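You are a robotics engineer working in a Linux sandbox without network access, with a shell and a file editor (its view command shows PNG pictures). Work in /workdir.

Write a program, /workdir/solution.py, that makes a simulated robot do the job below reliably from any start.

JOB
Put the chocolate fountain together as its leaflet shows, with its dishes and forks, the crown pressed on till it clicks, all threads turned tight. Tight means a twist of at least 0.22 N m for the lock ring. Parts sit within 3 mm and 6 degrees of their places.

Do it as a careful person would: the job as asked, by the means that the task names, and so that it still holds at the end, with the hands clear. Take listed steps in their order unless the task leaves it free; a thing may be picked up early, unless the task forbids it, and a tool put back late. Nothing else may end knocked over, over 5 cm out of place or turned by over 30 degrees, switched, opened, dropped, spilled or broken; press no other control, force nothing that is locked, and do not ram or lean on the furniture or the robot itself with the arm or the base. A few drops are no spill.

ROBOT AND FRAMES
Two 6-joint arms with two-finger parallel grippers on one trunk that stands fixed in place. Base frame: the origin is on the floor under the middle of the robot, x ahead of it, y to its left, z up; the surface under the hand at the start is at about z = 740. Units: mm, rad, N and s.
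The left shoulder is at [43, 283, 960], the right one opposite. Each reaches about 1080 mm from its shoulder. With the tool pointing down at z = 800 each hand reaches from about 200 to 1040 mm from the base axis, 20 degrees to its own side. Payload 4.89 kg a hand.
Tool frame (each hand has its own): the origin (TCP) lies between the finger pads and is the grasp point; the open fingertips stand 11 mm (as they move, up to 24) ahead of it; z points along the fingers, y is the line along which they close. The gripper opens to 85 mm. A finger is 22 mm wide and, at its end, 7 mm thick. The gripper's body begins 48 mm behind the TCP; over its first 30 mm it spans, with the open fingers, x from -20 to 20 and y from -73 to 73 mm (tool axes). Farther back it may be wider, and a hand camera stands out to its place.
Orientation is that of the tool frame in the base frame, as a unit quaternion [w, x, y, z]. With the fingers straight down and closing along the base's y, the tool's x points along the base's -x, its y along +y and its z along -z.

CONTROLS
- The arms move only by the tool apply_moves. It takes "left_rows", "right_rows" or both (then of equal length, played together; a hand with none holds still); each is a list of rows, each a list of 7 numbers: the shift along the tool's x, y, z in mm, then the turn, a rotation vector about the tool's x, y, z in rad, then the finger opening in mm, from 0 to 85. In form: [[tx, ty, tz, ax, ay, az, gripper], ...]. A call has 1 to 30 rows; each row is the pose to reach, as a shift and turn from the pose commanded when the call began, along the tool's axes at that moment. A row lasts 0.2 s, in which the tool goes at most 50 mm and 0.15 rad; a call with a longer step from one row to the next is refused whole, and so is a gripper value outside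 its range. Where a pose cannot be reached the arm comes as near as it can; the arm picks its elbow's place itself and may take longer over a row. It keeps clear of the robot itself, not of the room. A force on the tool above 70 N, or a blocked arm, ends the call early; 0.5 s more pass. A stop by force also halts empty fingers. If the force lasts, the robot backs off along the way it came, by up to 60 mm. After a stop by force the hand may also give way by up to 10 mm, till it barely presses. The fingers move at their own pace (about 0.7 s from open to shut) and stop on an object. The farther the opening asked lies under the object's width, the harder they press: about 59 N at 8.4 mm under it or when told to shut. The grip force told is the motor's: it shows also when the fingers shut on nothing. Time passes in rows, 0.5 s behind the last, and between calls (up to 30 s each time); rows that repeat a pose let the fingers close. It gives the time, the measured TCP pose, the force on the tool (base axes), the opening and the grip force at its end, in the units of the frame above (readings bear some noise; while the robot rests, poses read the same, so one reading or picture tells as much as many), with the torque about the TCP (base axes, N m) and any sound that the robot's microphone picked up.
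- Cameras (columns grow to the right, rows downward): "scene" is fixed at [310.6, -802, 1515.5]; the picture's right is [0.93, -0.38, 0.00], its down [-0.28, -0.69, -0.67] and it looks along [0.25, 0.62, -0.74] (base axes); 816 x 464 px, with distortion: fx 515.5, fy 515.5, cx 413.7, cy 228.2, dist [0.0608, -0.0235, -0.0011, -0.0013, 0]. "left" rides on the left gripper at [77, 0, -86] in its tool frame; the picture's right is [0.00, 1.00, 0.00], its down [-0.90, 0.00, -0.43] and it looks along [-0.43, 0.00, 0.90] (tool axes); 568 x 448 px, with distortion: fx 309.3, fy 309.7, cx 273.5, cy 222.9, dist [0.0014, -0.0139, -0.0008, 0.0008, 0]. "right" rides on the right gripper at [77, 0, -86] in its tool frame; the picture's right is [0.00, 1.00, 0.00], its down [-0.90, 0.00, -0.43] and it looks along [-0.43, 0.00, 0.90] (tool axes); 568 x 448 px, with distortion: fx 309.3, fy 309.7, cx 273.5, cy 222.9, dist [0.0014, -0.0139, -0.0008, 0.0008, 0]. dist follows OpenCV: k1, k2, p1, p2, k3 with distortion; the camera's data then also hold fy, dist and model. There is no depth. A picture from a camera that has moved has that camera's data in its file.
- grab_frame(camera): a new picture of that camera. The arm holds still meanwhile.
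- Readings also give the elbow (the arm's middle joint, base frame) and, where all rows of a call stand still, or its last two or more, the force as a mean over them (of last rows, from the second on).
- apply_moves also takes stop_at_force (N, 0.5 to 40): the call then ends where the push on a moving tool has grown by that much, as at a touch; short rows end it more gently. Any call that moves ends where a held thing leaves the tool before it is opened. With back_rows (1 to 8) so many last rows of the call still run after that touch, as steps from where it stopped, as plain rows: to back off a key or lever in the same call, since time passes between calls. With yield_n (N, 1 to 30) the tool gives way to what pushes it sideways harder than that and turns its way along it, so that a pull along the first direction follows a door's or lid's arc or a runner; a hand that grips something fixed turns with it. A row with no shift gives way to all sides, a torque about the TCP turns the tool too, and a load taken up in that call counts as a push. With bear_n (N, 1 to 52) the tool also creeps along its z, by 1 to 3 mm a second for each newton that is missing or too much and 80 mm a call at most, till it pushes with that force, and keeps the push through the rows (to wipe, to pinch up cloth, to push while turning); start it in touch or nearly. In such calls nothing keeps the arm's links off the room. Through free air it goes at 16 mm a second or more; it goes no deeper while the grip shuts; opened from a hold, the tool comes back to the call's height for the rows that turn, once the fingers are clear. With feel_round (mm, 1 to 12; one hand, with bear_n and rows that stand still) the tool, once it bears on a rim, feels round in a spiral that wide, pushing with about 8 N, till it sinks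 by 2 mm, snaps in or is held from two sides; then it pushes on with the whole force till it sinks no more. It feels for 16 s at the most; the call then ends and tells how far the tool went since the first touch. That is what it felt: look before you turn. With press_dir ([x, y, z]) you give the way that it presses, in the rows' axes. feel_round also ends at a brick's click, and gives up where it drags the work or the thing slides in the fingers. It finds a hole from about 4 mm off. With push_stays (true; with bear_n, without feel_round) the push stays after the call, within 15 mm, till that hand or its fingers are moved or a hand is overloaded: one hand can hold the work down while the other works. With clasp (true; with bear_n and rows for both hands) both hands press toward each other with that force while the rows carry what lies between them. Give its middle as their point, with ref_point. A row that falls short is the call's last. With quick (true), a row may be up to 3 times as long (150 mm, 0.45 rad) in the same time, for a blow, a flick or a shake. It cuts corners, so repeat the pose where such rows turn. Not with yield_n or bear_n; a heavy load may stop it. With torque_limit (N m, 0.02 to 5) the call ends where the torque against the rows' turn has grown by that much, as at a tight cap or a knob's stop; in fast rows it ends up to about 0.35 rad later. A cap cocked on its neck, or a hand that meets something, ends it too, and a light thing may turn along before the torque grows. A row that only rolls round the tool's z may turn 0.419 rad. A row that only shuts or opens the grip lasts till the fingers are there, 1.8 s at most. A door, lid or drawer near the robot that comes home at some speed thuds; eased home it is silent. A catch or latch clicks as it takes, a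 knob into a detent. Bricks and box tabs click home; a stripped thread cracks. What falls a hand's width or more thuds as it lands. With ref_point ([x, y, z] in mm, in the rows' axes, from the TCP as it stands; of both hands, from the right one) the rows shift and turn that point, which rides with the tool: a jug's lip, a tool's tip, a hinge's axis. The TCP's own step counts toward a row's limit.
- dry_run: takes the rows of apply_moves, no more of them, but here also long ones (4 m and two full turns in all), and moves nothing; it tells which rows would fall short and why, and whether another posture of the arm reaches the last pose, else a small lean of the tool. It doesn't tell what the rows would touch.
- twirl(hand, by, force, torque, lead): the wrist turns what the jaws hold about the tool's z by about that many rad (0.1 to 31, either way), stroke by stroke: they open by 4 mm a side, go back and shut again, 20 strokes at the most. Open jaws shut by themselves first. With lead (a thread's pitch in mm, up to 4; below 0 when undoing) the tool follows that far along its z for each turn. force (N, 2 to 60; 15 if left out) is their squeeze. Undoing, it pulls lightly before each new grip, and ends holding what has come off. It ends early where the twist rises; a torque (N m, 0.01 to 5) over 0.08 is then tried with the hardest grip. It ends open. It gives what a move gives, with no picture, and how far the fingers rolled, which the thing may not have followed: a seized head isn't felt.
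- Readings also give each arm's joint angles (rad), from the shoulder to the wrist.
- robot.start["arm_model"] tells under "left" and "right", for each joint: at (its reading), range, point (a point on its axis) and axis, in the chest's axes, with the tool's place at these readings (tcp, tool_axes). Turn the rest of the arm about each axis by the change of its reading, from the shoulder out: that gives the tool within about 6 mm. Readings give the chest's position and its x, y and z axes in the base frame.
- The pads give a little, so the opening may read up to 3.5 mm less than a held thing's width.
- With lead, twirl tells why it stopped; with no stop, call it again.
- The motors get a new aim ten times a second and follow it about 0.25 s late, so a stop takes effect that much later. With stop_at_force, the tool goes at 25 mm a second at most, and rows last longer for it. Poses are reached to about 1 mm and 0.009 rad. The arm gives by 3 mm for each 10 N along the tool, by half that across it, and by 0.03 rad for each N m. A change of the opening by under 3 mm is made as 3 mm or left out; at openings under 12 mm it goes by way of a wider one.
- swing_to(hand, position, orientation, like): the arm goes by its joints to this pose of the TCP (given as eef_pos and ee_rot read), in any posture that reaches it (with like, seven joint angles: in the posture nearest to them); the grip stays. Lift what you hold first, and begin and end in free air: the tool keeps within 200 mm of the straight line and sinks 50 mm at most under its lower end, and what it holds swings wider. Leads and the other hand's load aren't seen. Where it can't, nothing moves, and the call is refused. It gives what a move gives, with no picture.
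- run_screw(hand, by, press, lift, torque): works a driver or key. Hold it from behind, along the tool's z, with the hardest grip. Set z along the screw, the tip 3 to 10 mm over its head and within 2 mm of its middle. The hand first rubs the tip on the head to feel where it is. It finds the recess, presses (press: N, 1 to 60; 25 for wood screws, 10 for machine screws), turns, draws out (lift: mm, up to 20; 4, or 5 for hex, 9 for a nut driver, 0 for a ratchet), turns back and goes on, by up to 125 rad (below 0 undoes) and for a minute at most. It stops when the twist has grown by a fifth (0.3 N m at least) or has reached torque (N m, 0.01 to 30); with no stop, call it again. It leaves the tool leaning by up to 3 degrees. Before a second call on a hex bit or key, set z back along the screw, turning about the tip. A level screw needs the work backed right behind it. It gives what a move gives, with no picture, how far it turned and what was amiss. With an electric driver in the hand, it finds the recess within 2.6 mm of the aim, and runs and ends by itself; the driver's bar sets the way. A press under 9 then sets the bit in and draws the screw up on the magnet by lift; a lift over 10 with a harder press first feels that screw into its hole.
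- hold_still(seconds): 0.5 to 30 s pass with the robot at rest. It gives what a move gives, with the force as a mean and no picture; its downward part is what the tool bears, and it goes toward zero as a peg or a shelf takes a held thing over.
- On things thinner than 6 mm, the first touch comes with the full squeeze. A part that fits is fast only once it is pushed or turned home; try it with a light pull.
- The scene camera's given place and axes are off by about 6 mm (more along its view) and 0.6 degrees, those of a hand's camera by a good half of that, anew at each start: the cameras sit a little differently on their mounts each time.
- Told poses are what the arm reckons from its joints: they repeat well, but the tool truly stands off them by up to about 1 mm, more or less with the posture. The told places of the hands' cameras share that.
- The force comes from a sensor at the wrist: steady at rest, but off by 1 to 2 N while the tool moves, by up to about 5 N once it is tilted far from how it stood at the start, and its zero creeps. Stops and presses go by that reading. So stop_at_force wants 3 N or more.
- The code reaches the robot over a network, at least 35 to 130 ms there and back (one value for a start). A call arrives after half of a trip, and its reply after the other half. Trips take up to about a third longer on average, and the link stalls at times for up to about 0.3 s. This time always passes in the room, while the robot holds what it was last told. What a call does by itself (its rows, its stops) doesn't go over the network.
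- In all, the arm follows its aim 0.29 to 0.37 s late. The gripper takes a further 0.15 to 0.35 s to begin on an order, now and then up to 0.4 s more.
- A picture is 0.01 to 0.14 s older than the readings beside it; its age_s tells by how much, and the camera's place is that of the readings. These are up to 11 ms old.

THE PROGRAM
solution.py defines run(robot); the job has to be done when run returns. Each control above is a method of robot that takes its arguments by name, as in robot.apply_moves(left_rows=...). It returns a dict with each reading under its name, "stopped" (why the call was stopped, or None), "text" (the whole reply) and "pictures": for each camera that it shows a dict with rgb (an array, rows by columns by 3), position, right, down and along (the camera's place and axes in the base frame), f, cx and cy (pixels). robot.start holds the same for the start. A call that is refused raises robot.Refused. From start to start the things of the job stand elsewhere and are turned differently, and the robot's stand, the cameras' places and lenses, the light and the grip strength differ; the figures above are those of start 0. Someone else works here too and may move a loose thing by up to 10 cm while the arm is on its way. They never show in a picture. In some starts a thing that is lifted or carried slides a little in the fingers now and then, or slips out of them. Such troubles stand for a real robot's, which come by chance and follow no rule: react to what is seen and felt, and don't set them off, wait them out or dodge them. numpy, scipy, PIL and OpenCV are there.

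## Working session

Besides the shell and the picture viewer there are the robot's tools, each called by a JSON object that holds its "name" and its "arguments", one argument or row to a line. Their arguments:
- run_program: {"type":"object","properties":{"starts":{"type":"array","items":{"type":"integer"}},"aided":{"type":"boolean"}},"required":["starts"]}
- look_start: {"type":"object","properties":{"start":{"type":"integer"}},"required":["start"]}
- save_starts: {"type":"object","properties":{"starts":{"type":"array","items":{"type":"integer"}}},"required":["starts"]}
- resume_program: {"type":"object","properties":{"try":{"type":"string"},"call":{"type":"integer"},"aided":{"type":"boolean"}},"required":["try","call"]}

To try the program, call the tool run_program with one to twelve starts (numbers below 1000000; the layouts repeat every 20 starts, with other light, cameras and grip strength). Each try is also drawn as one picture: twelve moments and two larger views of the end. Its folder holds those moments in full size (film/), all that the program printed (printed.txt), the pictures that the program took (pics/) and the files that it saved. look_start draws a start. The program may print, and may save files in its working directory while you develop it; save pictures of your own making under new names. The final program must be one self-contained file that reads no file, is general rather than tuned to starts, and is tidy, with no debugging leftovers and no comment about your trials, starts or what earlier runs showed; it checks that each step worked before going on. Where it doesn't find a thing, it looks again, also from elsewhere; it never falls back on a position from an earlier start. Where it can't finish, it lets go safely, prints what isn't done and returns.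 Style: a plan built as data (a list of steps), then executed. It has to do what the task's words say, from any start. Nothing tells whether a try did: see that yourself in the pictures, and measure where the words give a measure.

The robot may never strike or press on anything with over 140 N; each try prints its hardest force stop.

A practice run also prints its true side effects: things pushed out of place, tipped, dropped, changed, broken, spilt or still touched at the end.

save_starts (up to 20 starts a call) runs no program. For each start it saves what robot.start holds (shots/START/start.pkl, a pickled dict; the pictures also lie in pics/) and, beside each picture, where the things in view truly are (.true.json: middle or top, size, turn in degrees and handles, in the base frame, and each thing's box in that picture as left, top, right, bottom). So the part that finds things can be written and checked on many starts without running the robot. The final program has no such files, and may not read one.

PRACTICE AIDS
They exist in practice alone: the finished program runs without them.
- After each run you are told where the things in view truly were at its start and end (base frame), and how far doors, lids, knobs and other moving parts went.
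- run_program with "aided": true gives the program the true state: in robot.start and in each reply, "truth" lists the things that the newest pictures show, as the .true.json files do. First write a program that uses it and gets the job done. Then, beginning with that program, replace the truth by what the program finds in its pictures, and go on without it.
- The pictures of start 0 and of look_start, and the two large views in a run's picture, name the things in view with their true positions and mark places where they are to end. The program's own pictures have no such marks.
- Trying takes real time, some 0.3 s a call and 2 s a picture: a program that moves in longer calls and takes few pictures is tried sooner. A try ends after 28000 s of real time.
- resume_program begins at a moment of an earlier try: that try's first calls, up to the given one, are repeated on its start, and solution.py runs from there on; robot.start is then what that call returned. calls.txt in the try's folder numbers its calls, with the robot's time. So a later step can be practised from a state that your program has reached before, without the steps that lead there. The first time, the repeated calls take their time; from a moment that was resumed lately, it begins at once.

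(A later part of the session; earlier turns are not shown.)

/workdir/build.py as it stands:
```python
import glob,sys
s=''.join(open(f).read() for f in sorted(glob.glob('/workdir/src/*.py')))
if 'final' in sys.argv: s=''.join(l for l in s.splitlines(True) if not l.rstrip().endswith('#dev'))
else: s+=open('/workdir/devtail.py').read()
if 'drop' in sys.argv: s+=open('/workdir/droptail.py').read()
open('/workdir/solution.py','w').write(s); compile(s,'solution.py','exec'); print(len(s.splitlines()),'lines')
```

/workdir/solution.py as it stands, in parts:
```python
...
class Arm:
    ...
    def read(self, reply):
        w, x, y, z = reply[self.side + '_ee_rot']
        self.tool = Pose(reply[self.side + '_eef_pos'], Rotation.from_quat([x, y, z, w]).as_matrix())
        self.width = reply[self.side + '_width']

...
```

{"name": "run_program", "arguments": {
  "starts": [427,428,430,431,432,433,435,436,437,438],
  "aided": true
}}

```text
start 427: the program ran to its end; ended at 823 s after 276 calls; force stops 0; side effects: none; picture: runs/055_start427/film.png
truly, at the start (base frame, mm): fountain base middle [723.0, -35.0, 794.0], turned -93.0 degrees; dip dish middle [692.0, -452.0, 757.0], turned -11.0 degrees; dip dish middle [543.0, -184.0, 757.0], turned 56.0 degrees; steel basin middle [638.0, 198.0, 756.0], turned 14.0 degrees; plastic auger middle [897.0, 105.0, 797.0], turned -64.0 degrees; steel tower middle [1078.0, 97.0, 806.0], turned -23.0 degrees; large tier middle [841.0, 217.0, 757.0], turned -71.0 degrees; medium tier middle [910.0, -456.0, 756.0], turned -69.0 degrees; small tier middle [874.0, -327.0, 755.0], turned -166.0 degrees; dipping fork middle [628.0, -255.0, 746.0], turned 180.0 degrees; dipping fork middle [673.0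, -292.0, 746.0], turned -173.0 degrees; dipping fork middle [735.0, -281.0, 746.0], turned -176.0 degrees; dipping fork middle [791.0, -249.0, 746.0], turned 179.0 degrees; lock ring middle [795.0, -515.0, 747.0], turned 103.0 degrees; fountain crown middle [565.0, -439.0, 752.0], turned -58.0 degrees; candle cup middle [628.0, 333.0, 753.0], turned 0.0 degrees
truly, at the end (base frame, mm): fountain base middle [723.0, -35.0, 794.0], turned -93.0 degrees; dip dish middle [659.0, 51.0, 773.0], turned -41.0 degrees; dip dish middle [652.0, -114.0, 773.0], turned 71.0 degrees; steel basin middle [723.0, -35.0, 818.0], turned 0.0 degrees; plastic auger middle [723.0, -35.0, 891.0], turned -64.0 degrees; steel tower middle [724.0, -35.0, 885.0], turned -23.0 degrees; large tier middle [724.0, -35.0, 858.0], turned -72.0 degrees; medium tier middle [724.0, -35.0, 889.0], turned -69.0 degrees; small tier middle [723.0, -35.0, 918.0], turned -165.0 degrees; dipping fork middle [799.0, -133.0, 834.0], turned 29.0 degrees; dipping fork middle [807.0, 55.0, 834.0], turned -25.0 degrees; dipping fork middle [765.0, 57.0, 834.0], turned -27.0 degrees; dipping fork middle [757.0, -131.0, 834.0], turned 28.0 degrees; lock ring middle [723.0, -35.0, 812.0], turned 102.0 degrees; fountain crown middle [724.0, -35.0, 953.0], turned -58.0 degrees
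  the lock ring is not where it was

start 428: the program ran to its end; ended at 773 s after 261 calls; force stops 0; side effects: none; picture: runs/055_start428/film.png
truly, at the start (base frame, mm): fountain base middle [733.0, -80.0, 794.0], turned -90.0 degrees; dip dish middle [686.0, -442.0, 757.0], turned 59.0 degrees; dip dish middle [630.0, -564.0, 757.0], turned -98.0 degrees; steel basin middle [661.0, 156.0, 756.0], turned -73.0 degrees; plastic auger middle [823.0, 75.0, 797.0], turned -54.0 degrees; steel tower middle [890.0, -72.0, 806.0], turned 176.0 degrees; large tier middle [957.0, 169.0, 757.0], turned 10.0 degrees; medium tier middle [874.0, -279.0, 756.0], turned -86.0 degrees; small tier middle [807.0, -438.0, 755.0], turned -99.0 degrees; dipping fork middle [595.0, -309.0, 746.0], turned -172.0 degrees; dipping fork middle [650.0, -286.0, 746.0], turned -178.0 degrees; dipping fork middle [697.0, -282.0, 746.0], turned -170.0 degrees; dipping fork middle [765.0, -298.0, 746.0], turned 156.0 degrees; lock ring middle [527.0, -285.0, 747.0], turned -9.0 degrees; fountain crown middle [903.0, -539.0, 752.0], turned 157.0 degrees; candle cup middle [628.0, 283.0, 753.0], turned 0.0 degrees
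truly, at the end (base frame, mm): fountain base middle [733.0, -80.0, 794.0], turned -90.0 degrees; dip dish middle [665.0, -163.0, 773.0], turned 104.0 degrees; dip dish middle [665.0, 3.0, 773.0], turned -98.0 degrees; steel basin middle [732.0, -80.0, 818.0], turned -105.0 degrees; plastic auger middle [733.0, -80.0, 891.0], turned -54.0 degrees; steel tower middle [733.0, -80.0, 885.0], turned 161.0 degrees; large tier middle [734.0, -80.0, 858.0], turned 9.0 degrees; medium tier middle [733.0, -80.0, 889.0], turned -102.0 degrees; small tier middle [733.0, -79.0, 918.0], turned -99.0 degrees; dipping fork middle [813.0, 14.0, 834.0], turned -23.0 degrees; dipping fork middle [771.0, 14.0, 834.0], turned -29.0 degrees; dipping fork middle [813.0, -174.0, 834.0], turned 23.0 degrees; dipping fork middle [771.0, -174.0, 834.0], turned 34.0 degrees; lock ring middle [733.0, -80.0, 812.0], turned 2.0 degrees; fountain crown middle [733.0, -80.0, 953.0], turned 157.0 degrees

start 430: the program ran to its end; ended at 759 s after 262 calls; force stops 0; side effects: none; picture: runs/055_start430/film.png
truly, at the start (base frame, mm): fountain base middle [566.0, -103.0, 794.0], turned -89.0 degrees; dip dish middle [348.0, -206.0, 757.0], turned 18.0 degrees; dip dish middle [603.0, -481.0, 757.0], turned 175.0 degrees; steel basin middle [548.0, 113.0, 756.0], turned -87.0 degrees; plastic auger middle [671.0, 47.0, 797.0], turned -91.0 degrees; steel tower middle [724.0, -111.0, 806.0], turned -103.0 degrees; large tier middle [811.0, 108.0, 757.0], turned -21.0 degrees; medium tier middle [706.0, -317.0, 756.0], turned -81.0 degrees; small tier middle [708.0, -472.0, 755.0], turned -94.0 degrees; dipping fork middle [398.0, -343.0, 746.0], turned 165.0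 degrees; dipping fork middle [504.0, -389.0, 746.0], turned 169.0 degrees; dipping fork middle [565.0, -365.0, 746.0], turned 179.0 degrees; dipping fork middle [612.0, -308.0, 746.0], turned -166.0 degrees; lock ring middle [498.0, -567.0, 747.0], turned 166.0 degrees; fountain crown middle [689.0, -608.0, 752.0], turned -41.0 degrees; short red candle middle [546.0, 266.0, 771.0], turned -90.0 degrees
truly, at the end (base frame, mm): fountain base middle [566.0, -103.0, 794.0], turned -89.0 degrees; dip dish middle [500.0, -188.0, 773.0], turned 48.0 degrees; dip dish middle [496.0, -22.0, 773.0], turned 160.0 degrees; steel basin middle [566.0, -104.0, 818.0], turned -90.0 degrees; plastic auger middle [566.0, -103.0, 891.0], turned -92.0 degrees; steel tower middle [567.0, -103.0, 885.0], turned -102.0 degrees; large tier middle [566.0, -103.0, 858.0], turned -21.0 degrees; medium tier middle [567.0, -103.0, 889.0], turned -65.0 degrees; small tier middle [567.0, -103.0, 918.0], turned -92.0 degrees; dipping fork middle [607.0, -197.0, 834.0], turned 28.0 degrees; dipping fork middle [649.0, -196.0, 834.0], turned 33.0 degrees; dipping fork middle [602.0, -8.0, 834.0], turned -33.0 degrees; dipping fork middle [644.0, -7.0, 834.0], turned -18.0 degrees; fountain crown middle [567.0, -103.0, 953.0], turned -42.0 degrees

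start 431: the program ran to its end; ended at 754 s after 265 calls; force stops 0; side effects: none; picture: runs/055_start431/film.png
truly, at the start (base frame, mm): fountain base middle [601.0, -105.0, 794.0], turned -178.0 degrees; dip dish middle [750.0, -604.0, 757.0], turned 176.0 degrees; dip dish middle [474.0, -341.0, 757.0], turned -161.0 degrees; steel basin middle [604.0, 137.0, 756.0], turned -110.0 degrees; plastic auger middle [800.0, 17.0, 797.0], turned -104.0 degrees; steel tower middle [803.0, -128.0, 806.0], turned -119.0 degrees; large tier middle [803.0, 156.0, 757.0], turned 109.0 degrees; medium tier middle [801.0, -270.0, 756.0], turned -84.0 degrees; small tier middle [548.0, -548.0, 755.0], turned 140.0 degrees; dipping fork middle [547.0, -320.0, 746.0], turned 178.0 degrees; dipping fork middle [615.0, -327.0, 746.0], turned -175.0 degrees; dipping fork middle [661.0, -330.0, 746.0], turned -179.0 degrees; dipping fork middle [720.0, -340.0, 746.0], turned 177.0 degrees; lock ring middle [768.0, -475.0, 747.0], turned -17.0 degrees; fountain crown middle [865.0, -471.0, 752.0], turned -33.0 degrees; candle cup middle [578.0, 283.0, 753.0], turned 0.0 degrees
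truly, at the end (base frame, mm): fountain base middle [600.0, -105.0, 794.0], turned -178.0 degrees; dip dish middle [515.0, -40.0, 773.0], turned 177.0 degrees; dip dish middle [681.0, -34.0, 773.0], turned -116.0 degrees; steel basin middle [601.0, -104.0, 818.0], turned -104.0 degrees; plastic auger middle [600.0, -105.0, 891.0], turned -104.0 degrees; steel tower middle [601.0, -105.0, 885.0], turned -119.0 degrees; large tier middle [601.0, -105.0, 858.0], turned 94.0 degrees; medium tier middle [601.0, -105.0, 889.0], turned -84.0 degrees; small tier middle [601.0, -105.0, 918.0], turned 140.0 degrees; dipping fork middle [697.0, -182.0, 834.0], turned 42.0 degrees; dipping fork middle [509.0, -187.0, 834.0], turned -12.0 degrees; dipping fork middle [508.0, -146.0, 834.0], turned -30.0 degrees; dipping fork middle [696.0, -140.0, 834.0], turned -110.0 degrees; fountain crown middle [601.0, -105.0, 953.0], turned -33.0 degrees

start 432: the program ran to its end; ended at 759 s after 265 calls; force stops 0; side effects: none; picture: runs/055_start432/film.png
truly, at the start (base frame, mm): fountain base middle [688.0, 32.0, 794.0], turned -80.0 degrees; dip dish middle [634.0, -479.0, 757.0], turned 97.0 degrees; dip dish middle [701.0, -393.0, 757.0], turned 25.0 degrees; steel basin middle [720.0, 272.0, 756.0], turned -89.0 degrees; plastic auger middle [856.0, 191.0, 797.0], turned -87.0 degrees; steel tower middle [844.0, 254.0, 806.0], turned -106.0 degrees; large tier middle [964.0, 271.0, 757.0], turned -21.0 degrees; medium tier middle [812.0, -413.0, 756.0], turned -16.0 degrees; small tier middle [876.0, -8.0, 755.0], turned 78.0 degrees; dipping fork middle [627.0, -250.0, 746.0], turned 172.0 degrees; dipping fork middle [669.0, -244.0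, 746.0], turned -179.0 degrees; dipping fork middle [845.0, -141.0, 746.0], turned 175.0 degrees; dipping fork middle [731.0, -232.0, 746.0], turned 165.0 degrees; lock ring middle [557.0, -157.0, 747.0], turned -129.0 degrees; fountain crown middle [972.0, -367.0, 752.0], turned -158.0 degrees; short red candle middle [696.0, 416.0, 771.0], turned -90.0 degrees
truly, at the end (base frame, mm): fountain base middle [687.0, 31.0, 794.0], turned -79.0 degrees; dip dish middle [636.0, -63.0, 773.0], turned -158.0 degrees; dip dish middle [605.0, 101.0, 773.0], turned 12.0 degrees; steel basin middle [688.0, 31.0, 818.0], turned -90.0 degrees; plastic auger middle [688.0, 31.0, 891.0], turned -87.0 degrees; steel tower middle [688.0, 32.0, 885.0], turned -106.0 degrees; large tier middle [688.0, 32.0, 858.0], turned -21.0 degrees; medium tier middle [688.0, 31.0, 889.0], turned -1.0 degrees; small tier middle [688.0, 31.0, 918.0], turned 63.0 degrees; dipping fork middle [707.0, 131.0, 834.0], turned -25.0 degrees; dipping fork middle [783.0, -47.0, 834.0], turned 29.0 degrees; dipping fork middle [748.0, 139.0, 834.0], turned -22.0 degrees; dipping fork middle [741.0, -54.0, 834.0], turned 43.0 degrees; lock ring middle [687.0, 31.0, 812.0], turned -150.0 degrees; fountain crown middle [688.0, 32.0, 953.0], turned -157.0 degrees

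start 433: the program ran to its end; ended at 770 s after 260 calls; force stops 0; side effects: none; picture: runs/055_start433/film.png
truly, at the start (base frame, mm): fountain base middle [484.0, 77.0, 794.0], turned -16.0 degrees; dip dish middle [740.0, 13.0, 757.0], turned -174.0 degrees; dip dish middle [482.0, -369.0, 757.0], turned -72.0 degrees; steel basin middle [547.0, 313.0, 756.0], turned -89.0 degrees; plastic auger middle [678.0, 272.0, 797.0], turned -66.0 degrees; steel tower middle [671.0, 337.0, 806.0], turned -17.0 degrees; large tier middle [884.0, 292.0, 757.0], turned -7.0 degrees; medium tier middle [718.0, -179.0, 756.0], turned -177.0 degrees; small tier middle [719.0, -424.0, 755.0], turned -100.0 degrees; dipping fork middle [415.0, -153.0, 746.0], turned -173.0 degrees; dipping fork middle [539.0, -197.0, 746.0], turned -180.0 degrees; dipping fork middle [576.0, -161.0, 746.0], turned -173.0 degrees; dipping fork middle [620.0, -169.0, 746.0], turned -174.0 degrees; lock ring middle [616.0, -285.0, 747.0], turned -155.0 degrees; fountain crown middle [767.0, -319.0, 752.0], turned -26.0 degrees; short red candle middle [546.0, 466.0, 771.0], turned -90.0 degrees
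truly, at the end (base frame, mm): fountain base middle [484.0, 77.0, 794.0], turned -16.0 degrees; dip dish middle [544.0, -12.0, 773.0], turned -98.0 degrees; dip dish middle [385.0, 34.0, 773.0], turned -42.0 degrees; steel basin middle [483.0, 77.0, 818.0], turned -74.0 degrees; plastic auger middle [484.0, 77.0, 891.0], turned -66.0 degrees; steel tower middle [484.0, 77.0, 885.0], turned -16.0 degrees; large tier middle [484.0, 77.0, 858.0], turned -7.0 degrees; medium tier middle [484.0, 77.0, 889.0], turned -177.0 degrees; small tier middle [484.0, 77.0, 918.0], turned -101.0 degrees; dipping fork middle [403.0, 139.0, 834.0], turned 50.0 degrees; dipping fork middle [415.0, 179.0, 834.0], turned 44.0 degrees; dipping fork middle [585.0, 87.0, 834.0], turned 126.0 degrees; dipping fork middle [595.0, 128.0, 834.0], turned -55.0 degrees; lock ring middle [484.0, 77.0, 812.0], turned 161.0 degrees; fountain crown middle [484.0, 77.0, 953.0], turned -25.0 degrees

start 435: the program ran to its end; ended at 795 s after 270 calls; force stops 0; side effects: none; picture: runs/055_start435/film.png
truly, at the start (base frame, mm): fountain base middle [455.0, 20.0, 794.0], turned 5.0 degrees; dip dish middle [458.0, -427.0, 757.0], turned -178.0 degrees; dip dish middle [629.0, -365.0, 757.0], turned 89.0 degrees; steel basin middle [528.0, 256.0, 756.0], turned -15.0 degrees; plastic auger middle [732.0, 190.0, 797.0], turned -61.0 degrees; steel tower middle [716.0, -7.0, 806.0], turned -44.0 degrees; large tier middle [840.0, 289.0, 757.0], turned 68.0 degrees; medium tier middle [710.0, -177.0, 756.0], turned -102.0 degrees; small tier middle [717.0, -294.0, 755.0], turned -89.0 degrees; dipping fork middle [466.0, -232.0, 746.0], turned -177.0 degrees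; dipping fork middle [521.0, -242.0, 746.0], turned 179.0 degrees; dipping fork middle [576.0, -189.0, 746.0], turned -178.0 degrees; dipping fork middle [616.0, -197.0, 746.0], turned -172.0 degrees; lock ring middle [557.0, -455.0, 747.0], turned -135.0 degrees; fountain crown middle [907.0, -325.0, 752.0], turned -89.0 degrees; short red candle middle [546.0, 416.0, 771.0], turned -90.0 degrees
truly, at the end (base frame, mm): fountain base middle [455.0, 20.0, 794.0], turned 4.0 degrees; dip dish middle [543.0, -42.0, 773.0], turned 151.0 degrees; dip dish middle [378.0, -54.0, 773.0], turned 149.0 degrees; steel basin middle [455.0, 20.0, 818.0], turned 0.0 degrees; plastic auger middle [455.0, 20.0, 891.0], turned -61.0 degrees; steel tower middle [455.0, 20.0, 885.0], turned -44.0 degrees; large tier middle [456.0, 19.0, 858.0], turned 70.0 degrees; medium tier middle [456.0, 19.0, 889.0], turned -43.0 degrees; small tier middle [456.0, 19.0, 918.0], turned -89.0 degrees; dipping fork middle [358.0, 50.0, 834.0], turned 62.0 degrees; dipping fork middle [355.0, 92.0, 834.0], turned 57.0 degrees; dipping fork middle [546.0, 65.0, 834.0], turned 121.0 degrees; dipping fork middle [542.0, 107.0, 834.0], turned -53.0 degrees; lock ring middle [455.0, 20.0, 812.0], turned 169.0 degrees; fountain crown middle [455.0, 20.0, 953.0], turned -89.0 degrees

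start 436: the program ran to its end; ended at 750 s after 261 calls; force stops 0; side effects: none; picture: runs/055_start436/film.png
truly, at the start (base frame, mm): fountain base middle [541.0, -75.0, 794.0], turned -92.0 degrees; dip dish middle [448.0, -425.0, 757.0], turned 79.0 degrees; dip dish middle [341.0, -173.0, 757.0], turned 143.0 degrees; steel basin middle [617.0, 175.0, 756.0], turned -96.0 degrees; plastic auger middle [735.0, 42.0, 797.0], turned -69.0 degrees; steel tower middle [740.0, -54.0, 806.0], turned 39.0 degrees; large tier middle [846.0, 188.0, 757.0], turned -88.0 degrees; medium tier middle [719.0, -307.0, 756.0], turned -86.0 degrees; small tier middle [656.0, -568.0, 755.0], turned 57.0 degrees; dipping fork middle [429.0, -309.0, 746.0], turned -162.0 degrees; dipping fork middle [496.0, -304.0, 746.0], turned 164.0 degrees; dipping fork middle [577.0, -285.0, 746.0], turned -172.0 degrees; dipping fork middle [631.0, -321.0, 746.0], turned 170.0 degrees; lock ring middle [616.0, -460.0, 747.0], turned 54.0 degrees; fountain crown middle [715.0, -430.0, 752.0], turned 119.0 degrees; short red candle middle [546.0, 316.0, 771.0], turned -90.0 degrees
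truly, at the end (base frame, mm): fountain base middle [541.0, -75.0, 794.0], turned -91.0 degrees; dip dish middle [475.0, 9.0, 773.0], turned 79.0 degrees; dip dish middle [472.0, -157.0, 773.0], turned 159.0 degrees; steel basin middle [541.0, -76.0, 818.0], turned -90.0 degrees; plastic auger middle [541.0, -75.0, 891.0], turned -69.0 degrees; steel tower middle [541.0, -75.0, 885.0], turned 39.0 degrees; large tier middle [542.0, -75.0, 858.0], turned -84.0 degrees; medium tier middle [541.0, -75.0, 889.0], turned -41.0 degrees; small tier middle [542.0, -75.0, 918.0], turned 57.0 degrees; dipping fork middle [578.0, -171.0, 834.0], turned 32.0 degrees; dipping fork middle [619.0, -171.0, 834.0], turned 28.0 degrees; dipping fork middle [581.0, 18.0, 834.0], turned -23.0 degrees; dipping fork middle [623.0, 18.0, 834.0], turned -41.0 degrees; fountain crown middle [541.0, -75.0, 953.0], turned 120.0 degrees

start 437: the program ran to its end; ended at 798 s after 274 calls; force stops 0; side effects: none; picture: runs/055_start437/film.png
truly, at the start (base frame, mm): fountain base middle [457.0, 12.0, 794.0], turned -96.0 degrees; dip dish middle [610.0, -479.0, 757.0], turned 155.0 degrees; dip dish middle [435.0, -376.0, 757.0], turned -105.0 degrees; steel basin middle [603.0, 278.0, 756.0], turned -101.0 degrees; plastic auger middle [655.0, 86.0, 797.0], turned -70.0 degrees; steel tower middle [716.0, -51.0, 806.0], turned 177.0 degrees; large tier middle [848.0, 262.0, 757.0], turned -17.0 degrees; medium tier middle [738.0, -182.0, 756.0], turned -91.0 degrees; small tier middle [690.0, -293.0, 755.0], turned -98.0 degrees; dipping fork middle [391.0, -209.0, 746.0], turned 160.0 degrees; dipping fork middle [462.0, -221.0, 746.0], turned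 178.0 degrees; dipping fork middle [498.0, -222.0, 746.0], turned -179.0 degrees; dipping fork middle [577.0, -254.0, 746.0], turned 168.0 degrees; lock ring middle [823.0, -377.0, 747.0], turned 42.0 degrees; fountain crown middle [766.0, -463.0, 752.0], turned -102.0 degrees; short red candle middle [546.0, 416.0, 771.0], turned -90.0 degrees
truly, at the end (base frame, mm): fountain base middle [457.0, 12.0, 794.0], turned -96.0 degrees; dip dish middle [398.0, 101.0, 773.0], turned 155.0 degrees; dip dish middle [380.0, -63.0, 773.0], turned -60.0 degrees; steel basin middle [456.0, 12.0, 818.0], turned -99.0 degrees; plastic auger middle [457.0, 12.0, 891.0], turned -71.0 degrees; steel tower middle [457.0, 12.0, 885.0], turned 177.0 degrees; large tier middle [457.0, 12.0, 858.0], turned -46.0 degrees; medium tier middle [457.0, 11.0, 889.0], turned -91.0 degrees; small tier middle [457.0, 12.0, 918.0], turned -99.0 degrees; dipping fork middle [484.0, -86.0, 834.0], turned 23.0 degrees; dipping fork middle [526.0, -90.0, 834.0], turned 26.0 degrees; dipping fork middle [504.0, 101.0, 834.0], turned -61.0 degrees; dipping fork middle [546.0, 97.0, 834.0], turned -59.0 degrees; lock ring middle [457.0, 12.0, 812.0], turned 108.0 degrees; fountain crown middle [457.0, 12.0, 953.0], turned -102.0 degrees
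  the fork has to be set down and taken anew

start 438: the program ran to its end; ended at 758 s after 262 calls; force stops 0; side effects: none; picture: runs/055_start438/film.png
truly, at the start (base frame, mm): fountain base middle [618.0, 16.0, 794.0], turned -99.0 degrees; dip dish middle [536.0, -346.0, 757.0], turned 126.0 degrees; dip dish middle [555.0, -457.0, 757.0], turned 18.0 degrees; steel basin middle [539.0, 257.0, 756.0], turned 2.0 degrees; plastic auger middle [729.0, 222.0, 797.0], turned -59.0 degrees; steel tower middle [747.0, 308.0, 806.0], turned -165.0 degrees; large tier middle [857.0, 300.0, 757.0], turned 86.0 degrees; medium tier middle [744.0, -227.0, 756.0], turned -91.0 degrees; small tier middle [826.0, -347.0, 755.0], turned -60.0 degrees; dipping fork middle [473.0, -205.0, 746.0], turned 178.0 degrees; dipping fork middle [538.0, -209.0, 746.0], turned 161.0 degrees; dipping fork middle [606.0, -241.0, 746.0], turned -180.0 degrees; dipping fork middle [656.0, -248.0, 746.0], turned 171.0 degrees; lock ring middle [349.0, -156.0, 747.0], turned -158.0 degrees; fountain crown middle [720.0, -492.0, 752.0], turned 17.0 degrees; candle cup middle [528.0, 383.0, 753.0], turned 0.0 degrees
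truly, at the end (base frame, mm): fountain base middle [618.0, 16.0, 794.0], turned -99.0 degrees; dip dish middle [537.0, -56.0, 773.0], turned 156.0 degrees; dip dish middle [563.0, 108.0, 773.0], turned -12.0 degrees; steel basin middle [617.0, 15.0, 818.0], turned 3.0 degrees; plastic auger middle [618.0, 15.0, 891.0], turned -59.0 degrees; steel tower middle [618.0, 16.0, 885.0], turned -165.0 degrees; large tier middle [618.0, 16.0, 858.0], turned 86.0 degrees; medium tier middle [618.0, 16.0, 889.0], turned -61.0 degrees; small tier middle [618.0, 16.0, 918.0], turned -60.0 degrees; dipping fork middle [711.0, 96.0, 834.0], turned 114.0 degrees; dipping fork middle [681.0, -90.0, 834.0], turned 14.0 degrees; dipping fork middle [640.0, -83.0, 834.0], turned 20.0 degrees; lock ring middle [618.0, 16.0, 812.0], turned -169.0 degrees; fountain crown middle [618.0, 16.0, 953.0], turned 17.0 degrees
```

```bash
cd /workdir && python3 build.py final && grep -n "#dev\|note(\|said(\|shot(\|watch(\|truth\|pickle" solution.py; awk 'length>120' solution.py | wc -l; wc -l solution.py; python3 -c "import ast;ast.parse(open('solution.py').read())"; python3 -m pyflakes solution.py 2>&1 | head; cp solution.py tmp/solution_final_056.py; rm -rf tmp/src_056; cp -r src tmp/src_056; diff tmp/solution_final_051.py solution.py; cat tmp/endcheck.py; ls runs | tail -5
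```

```text
1848 lines
0
1848 solution.py
python3.13: No module named pyflakes
382c382
<     [Solid([(0, 0), (10.7, 0), (10.7, 15.3), (4, 15.3), (4, 114), (0, 114)]), Flight(11, 16, 19, 105, 2)],
---
>     [Solid([(0, 0), (10.7, 0), (10.7, 15.3), (4, 15.3), (4, 111), (2.5, 114), (0, 114)]), Flight(11, 16, 19, 105, 2)],
1308c1308
<     def find_base(self, views):
---
>     def find_base(self, views, enough=SEEN):
1311c1311
<         return found[0][1] if found and found[0][0] > SEEN else None
---
>         return found[0][1] if found and found[0][0] > enough else None
1361c1361
<         fit([self.base], views, FLAT, reaches=(10, 8, 6, 4, 3, 2, 1.5, 1.5), calibrate=True)
---
>         fit([self.base], views, FLAT, reaches=(24, 24, 16, 16, 10, 6, 4, 3, 2, 1.5, 1.5), calibrate=True)
1371c1371
<             self.base = self.base or self.find_base(own)
---
>             self.base = self.base or self.find_base(own, SEEN / 2)  # the calibration bears it out
1729a1730
>         arm.set_fingers(CROWN.width + 12)
import numpy as np
def check(D):
    for s,(b,yaw,dishes,forks) in D.items():
        best=None
        for y in yaw+np.arange(-0.5,0.51,0.1):
            a=np.radians(y); R=np.array([[np.cos(a),-np.sin(a)],[np.sin(a),np.cos(a)]])
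            e=lambda P,S:[min(np.linalg.norm((np.array(p)-b)@R-q) for q in S) for p in P]
            d=e(dishes,[(-83,-68.2),(83,-68.2)]); f=e(forks,[(-94,80),(-94,38),(94,80),(94,38)])
            if best is None or max(d+f)<best[0]: best=(max(d+f),np.round(d,1),np.round(f,1))
        print(s,'dishes',best[1],'forks',best[2])
if __name__=='__main__': check({
360:((692,-38),-91,[(626,46),(622,-119)],[(732,56),(774,54),(727,-133),(769,-134)]),
361:((614,-16),170,[(543,66),(708,37)],[(692,-111),(507,-78),(514,-36),(700,-69)]),
362:((662,-92),-179,[(743,-23),(577,-25)],[(757,-128),(757,-171),(568,-131),(569,-172)]),
363:((662,-27),2,[(746,-92),(581,-97)],[(565,51),(566,8),(754,13),(753,56)]),
364:((594,63),-177,[(507,126),(673,135)],[(690,30),(691,-12),(502,21),(503,-22)]),
365:((538,107),-2,[(452,42),(618,35)],[(633,141),(447,190),(635,182),(445,148)]),
366:((645,-91),-91,[(576,-173),(579,-7)],[(727,1),(685,2),(681,-186),(723,-187)]),
367:((723,-35),-93,[(660,51),(652,-114)],[(798,-133),(807,55),(766,58),(756,-131)]),
368:((733,-80),-90,[(665,-162),(665,3)],[(813,14),(771,14),(813,-174),(770,-174)]),
369:((546,-140),-86,[(472,-61),(484,-226)],[(590,-231),(578,-43),(632,-229),(620,-40)])})
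055_start433
055_start435
055_start436
055_start437
055_start438
```

```bash
cd /workdir && grep -h -A2 snap runs/055*/notes.txt | head -60
```

```text
    said t=642 [722.9 -33.9 986.9] w 47.6 F [-1.7, -2.7, 31.9] ['heard: snap']
done: crown pressed till it clicks
    choice 0.37 right [ 673.3 -291.1  746.3] [-1.5 -0.8 -0. ]
--
    said t=582 [732.8 -79.9 988.1] w 39.7 F [-3.4, -1.5, 31.6] ['heard: snap']
done: crown pressed till it clicks
    choice 0.41 right [ 595.2 -308.7  746.3] [-1.4 -0.8  0. ]
--
    said t=573 [ 567.4 -103.1  989.1] w 33.9 F [-6.0, -2.1, 39.3] ['heard: snap']
done: crown pressed till it clicks
    choice 0.3 right [ 612.1 -307.3  746.3] [-1.3 -0.8  0. ]
--
    said t=574 [ 600.5 -105.5  988. ] w 34.7 F [-3.5, -2.0, 21.9] ['heard: snap']
done: crown pressed till it clicks
    choice 0.37 right [ 547.1 -319.5  746.3] [-1.6 -0.8 -0. ]
--
    said t=567 [687.7  31.7 988. ] w 40.6 F [-4.0, -3.1, 36.4] ['heard: snap']
done: crown pressed till it clicks
    choice 0.45 right [ 844.6 -141.6  746.3] [-1.7 -0.8  0. ]
--
    said t=575 [484.   76.8 988.5] w 34.0 F [-2.8, -4.7, 38.2] ['heard: snap']
done: crown pressed till it clicks
    choice 0.4 right [ 538.7 -197.4  746.3] [-1.6 -0.8 -0. ]
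--
    said t=601 [455.   20.1 988.3] w 32.0 F [-2.8, -0.6, 24.2] ['heard: snap']
done: crown pressed till it clicks
    choice 0.68 right [ 520.4 -243.   746.3] [-1.6 -0.8  0. ]
--
    said t=566 [540.9 -75.1 989. ] w 33.6 F [-5.0, -3.9, 39.9] ['heard: snap']
done: crown pressed till it clicks
    choice 0.48 right [ 630.3 -320.9  746.3] [-1.8 -0.8 -0. ]
--
    said t=573 [455.5  14.2 989.6] w 25.6 F [-4.2, 3.1, 21.7] ['heard: snap']
done: crown pressed till it clicks
    choice 0.45 right [ 575.7 -252.5  746.3] [-1.8 -0.8 -0. ]
--
    said t=569 [617.1  15.6 989. ] w 28.4 F [-5.1, -2.4, 39.4] ['heard: snap']
done: crown pressed till it clicks
    choice 1.0 right [ 537.2 -209.2  746.3] [-1.9 -0.8  0. ]
```

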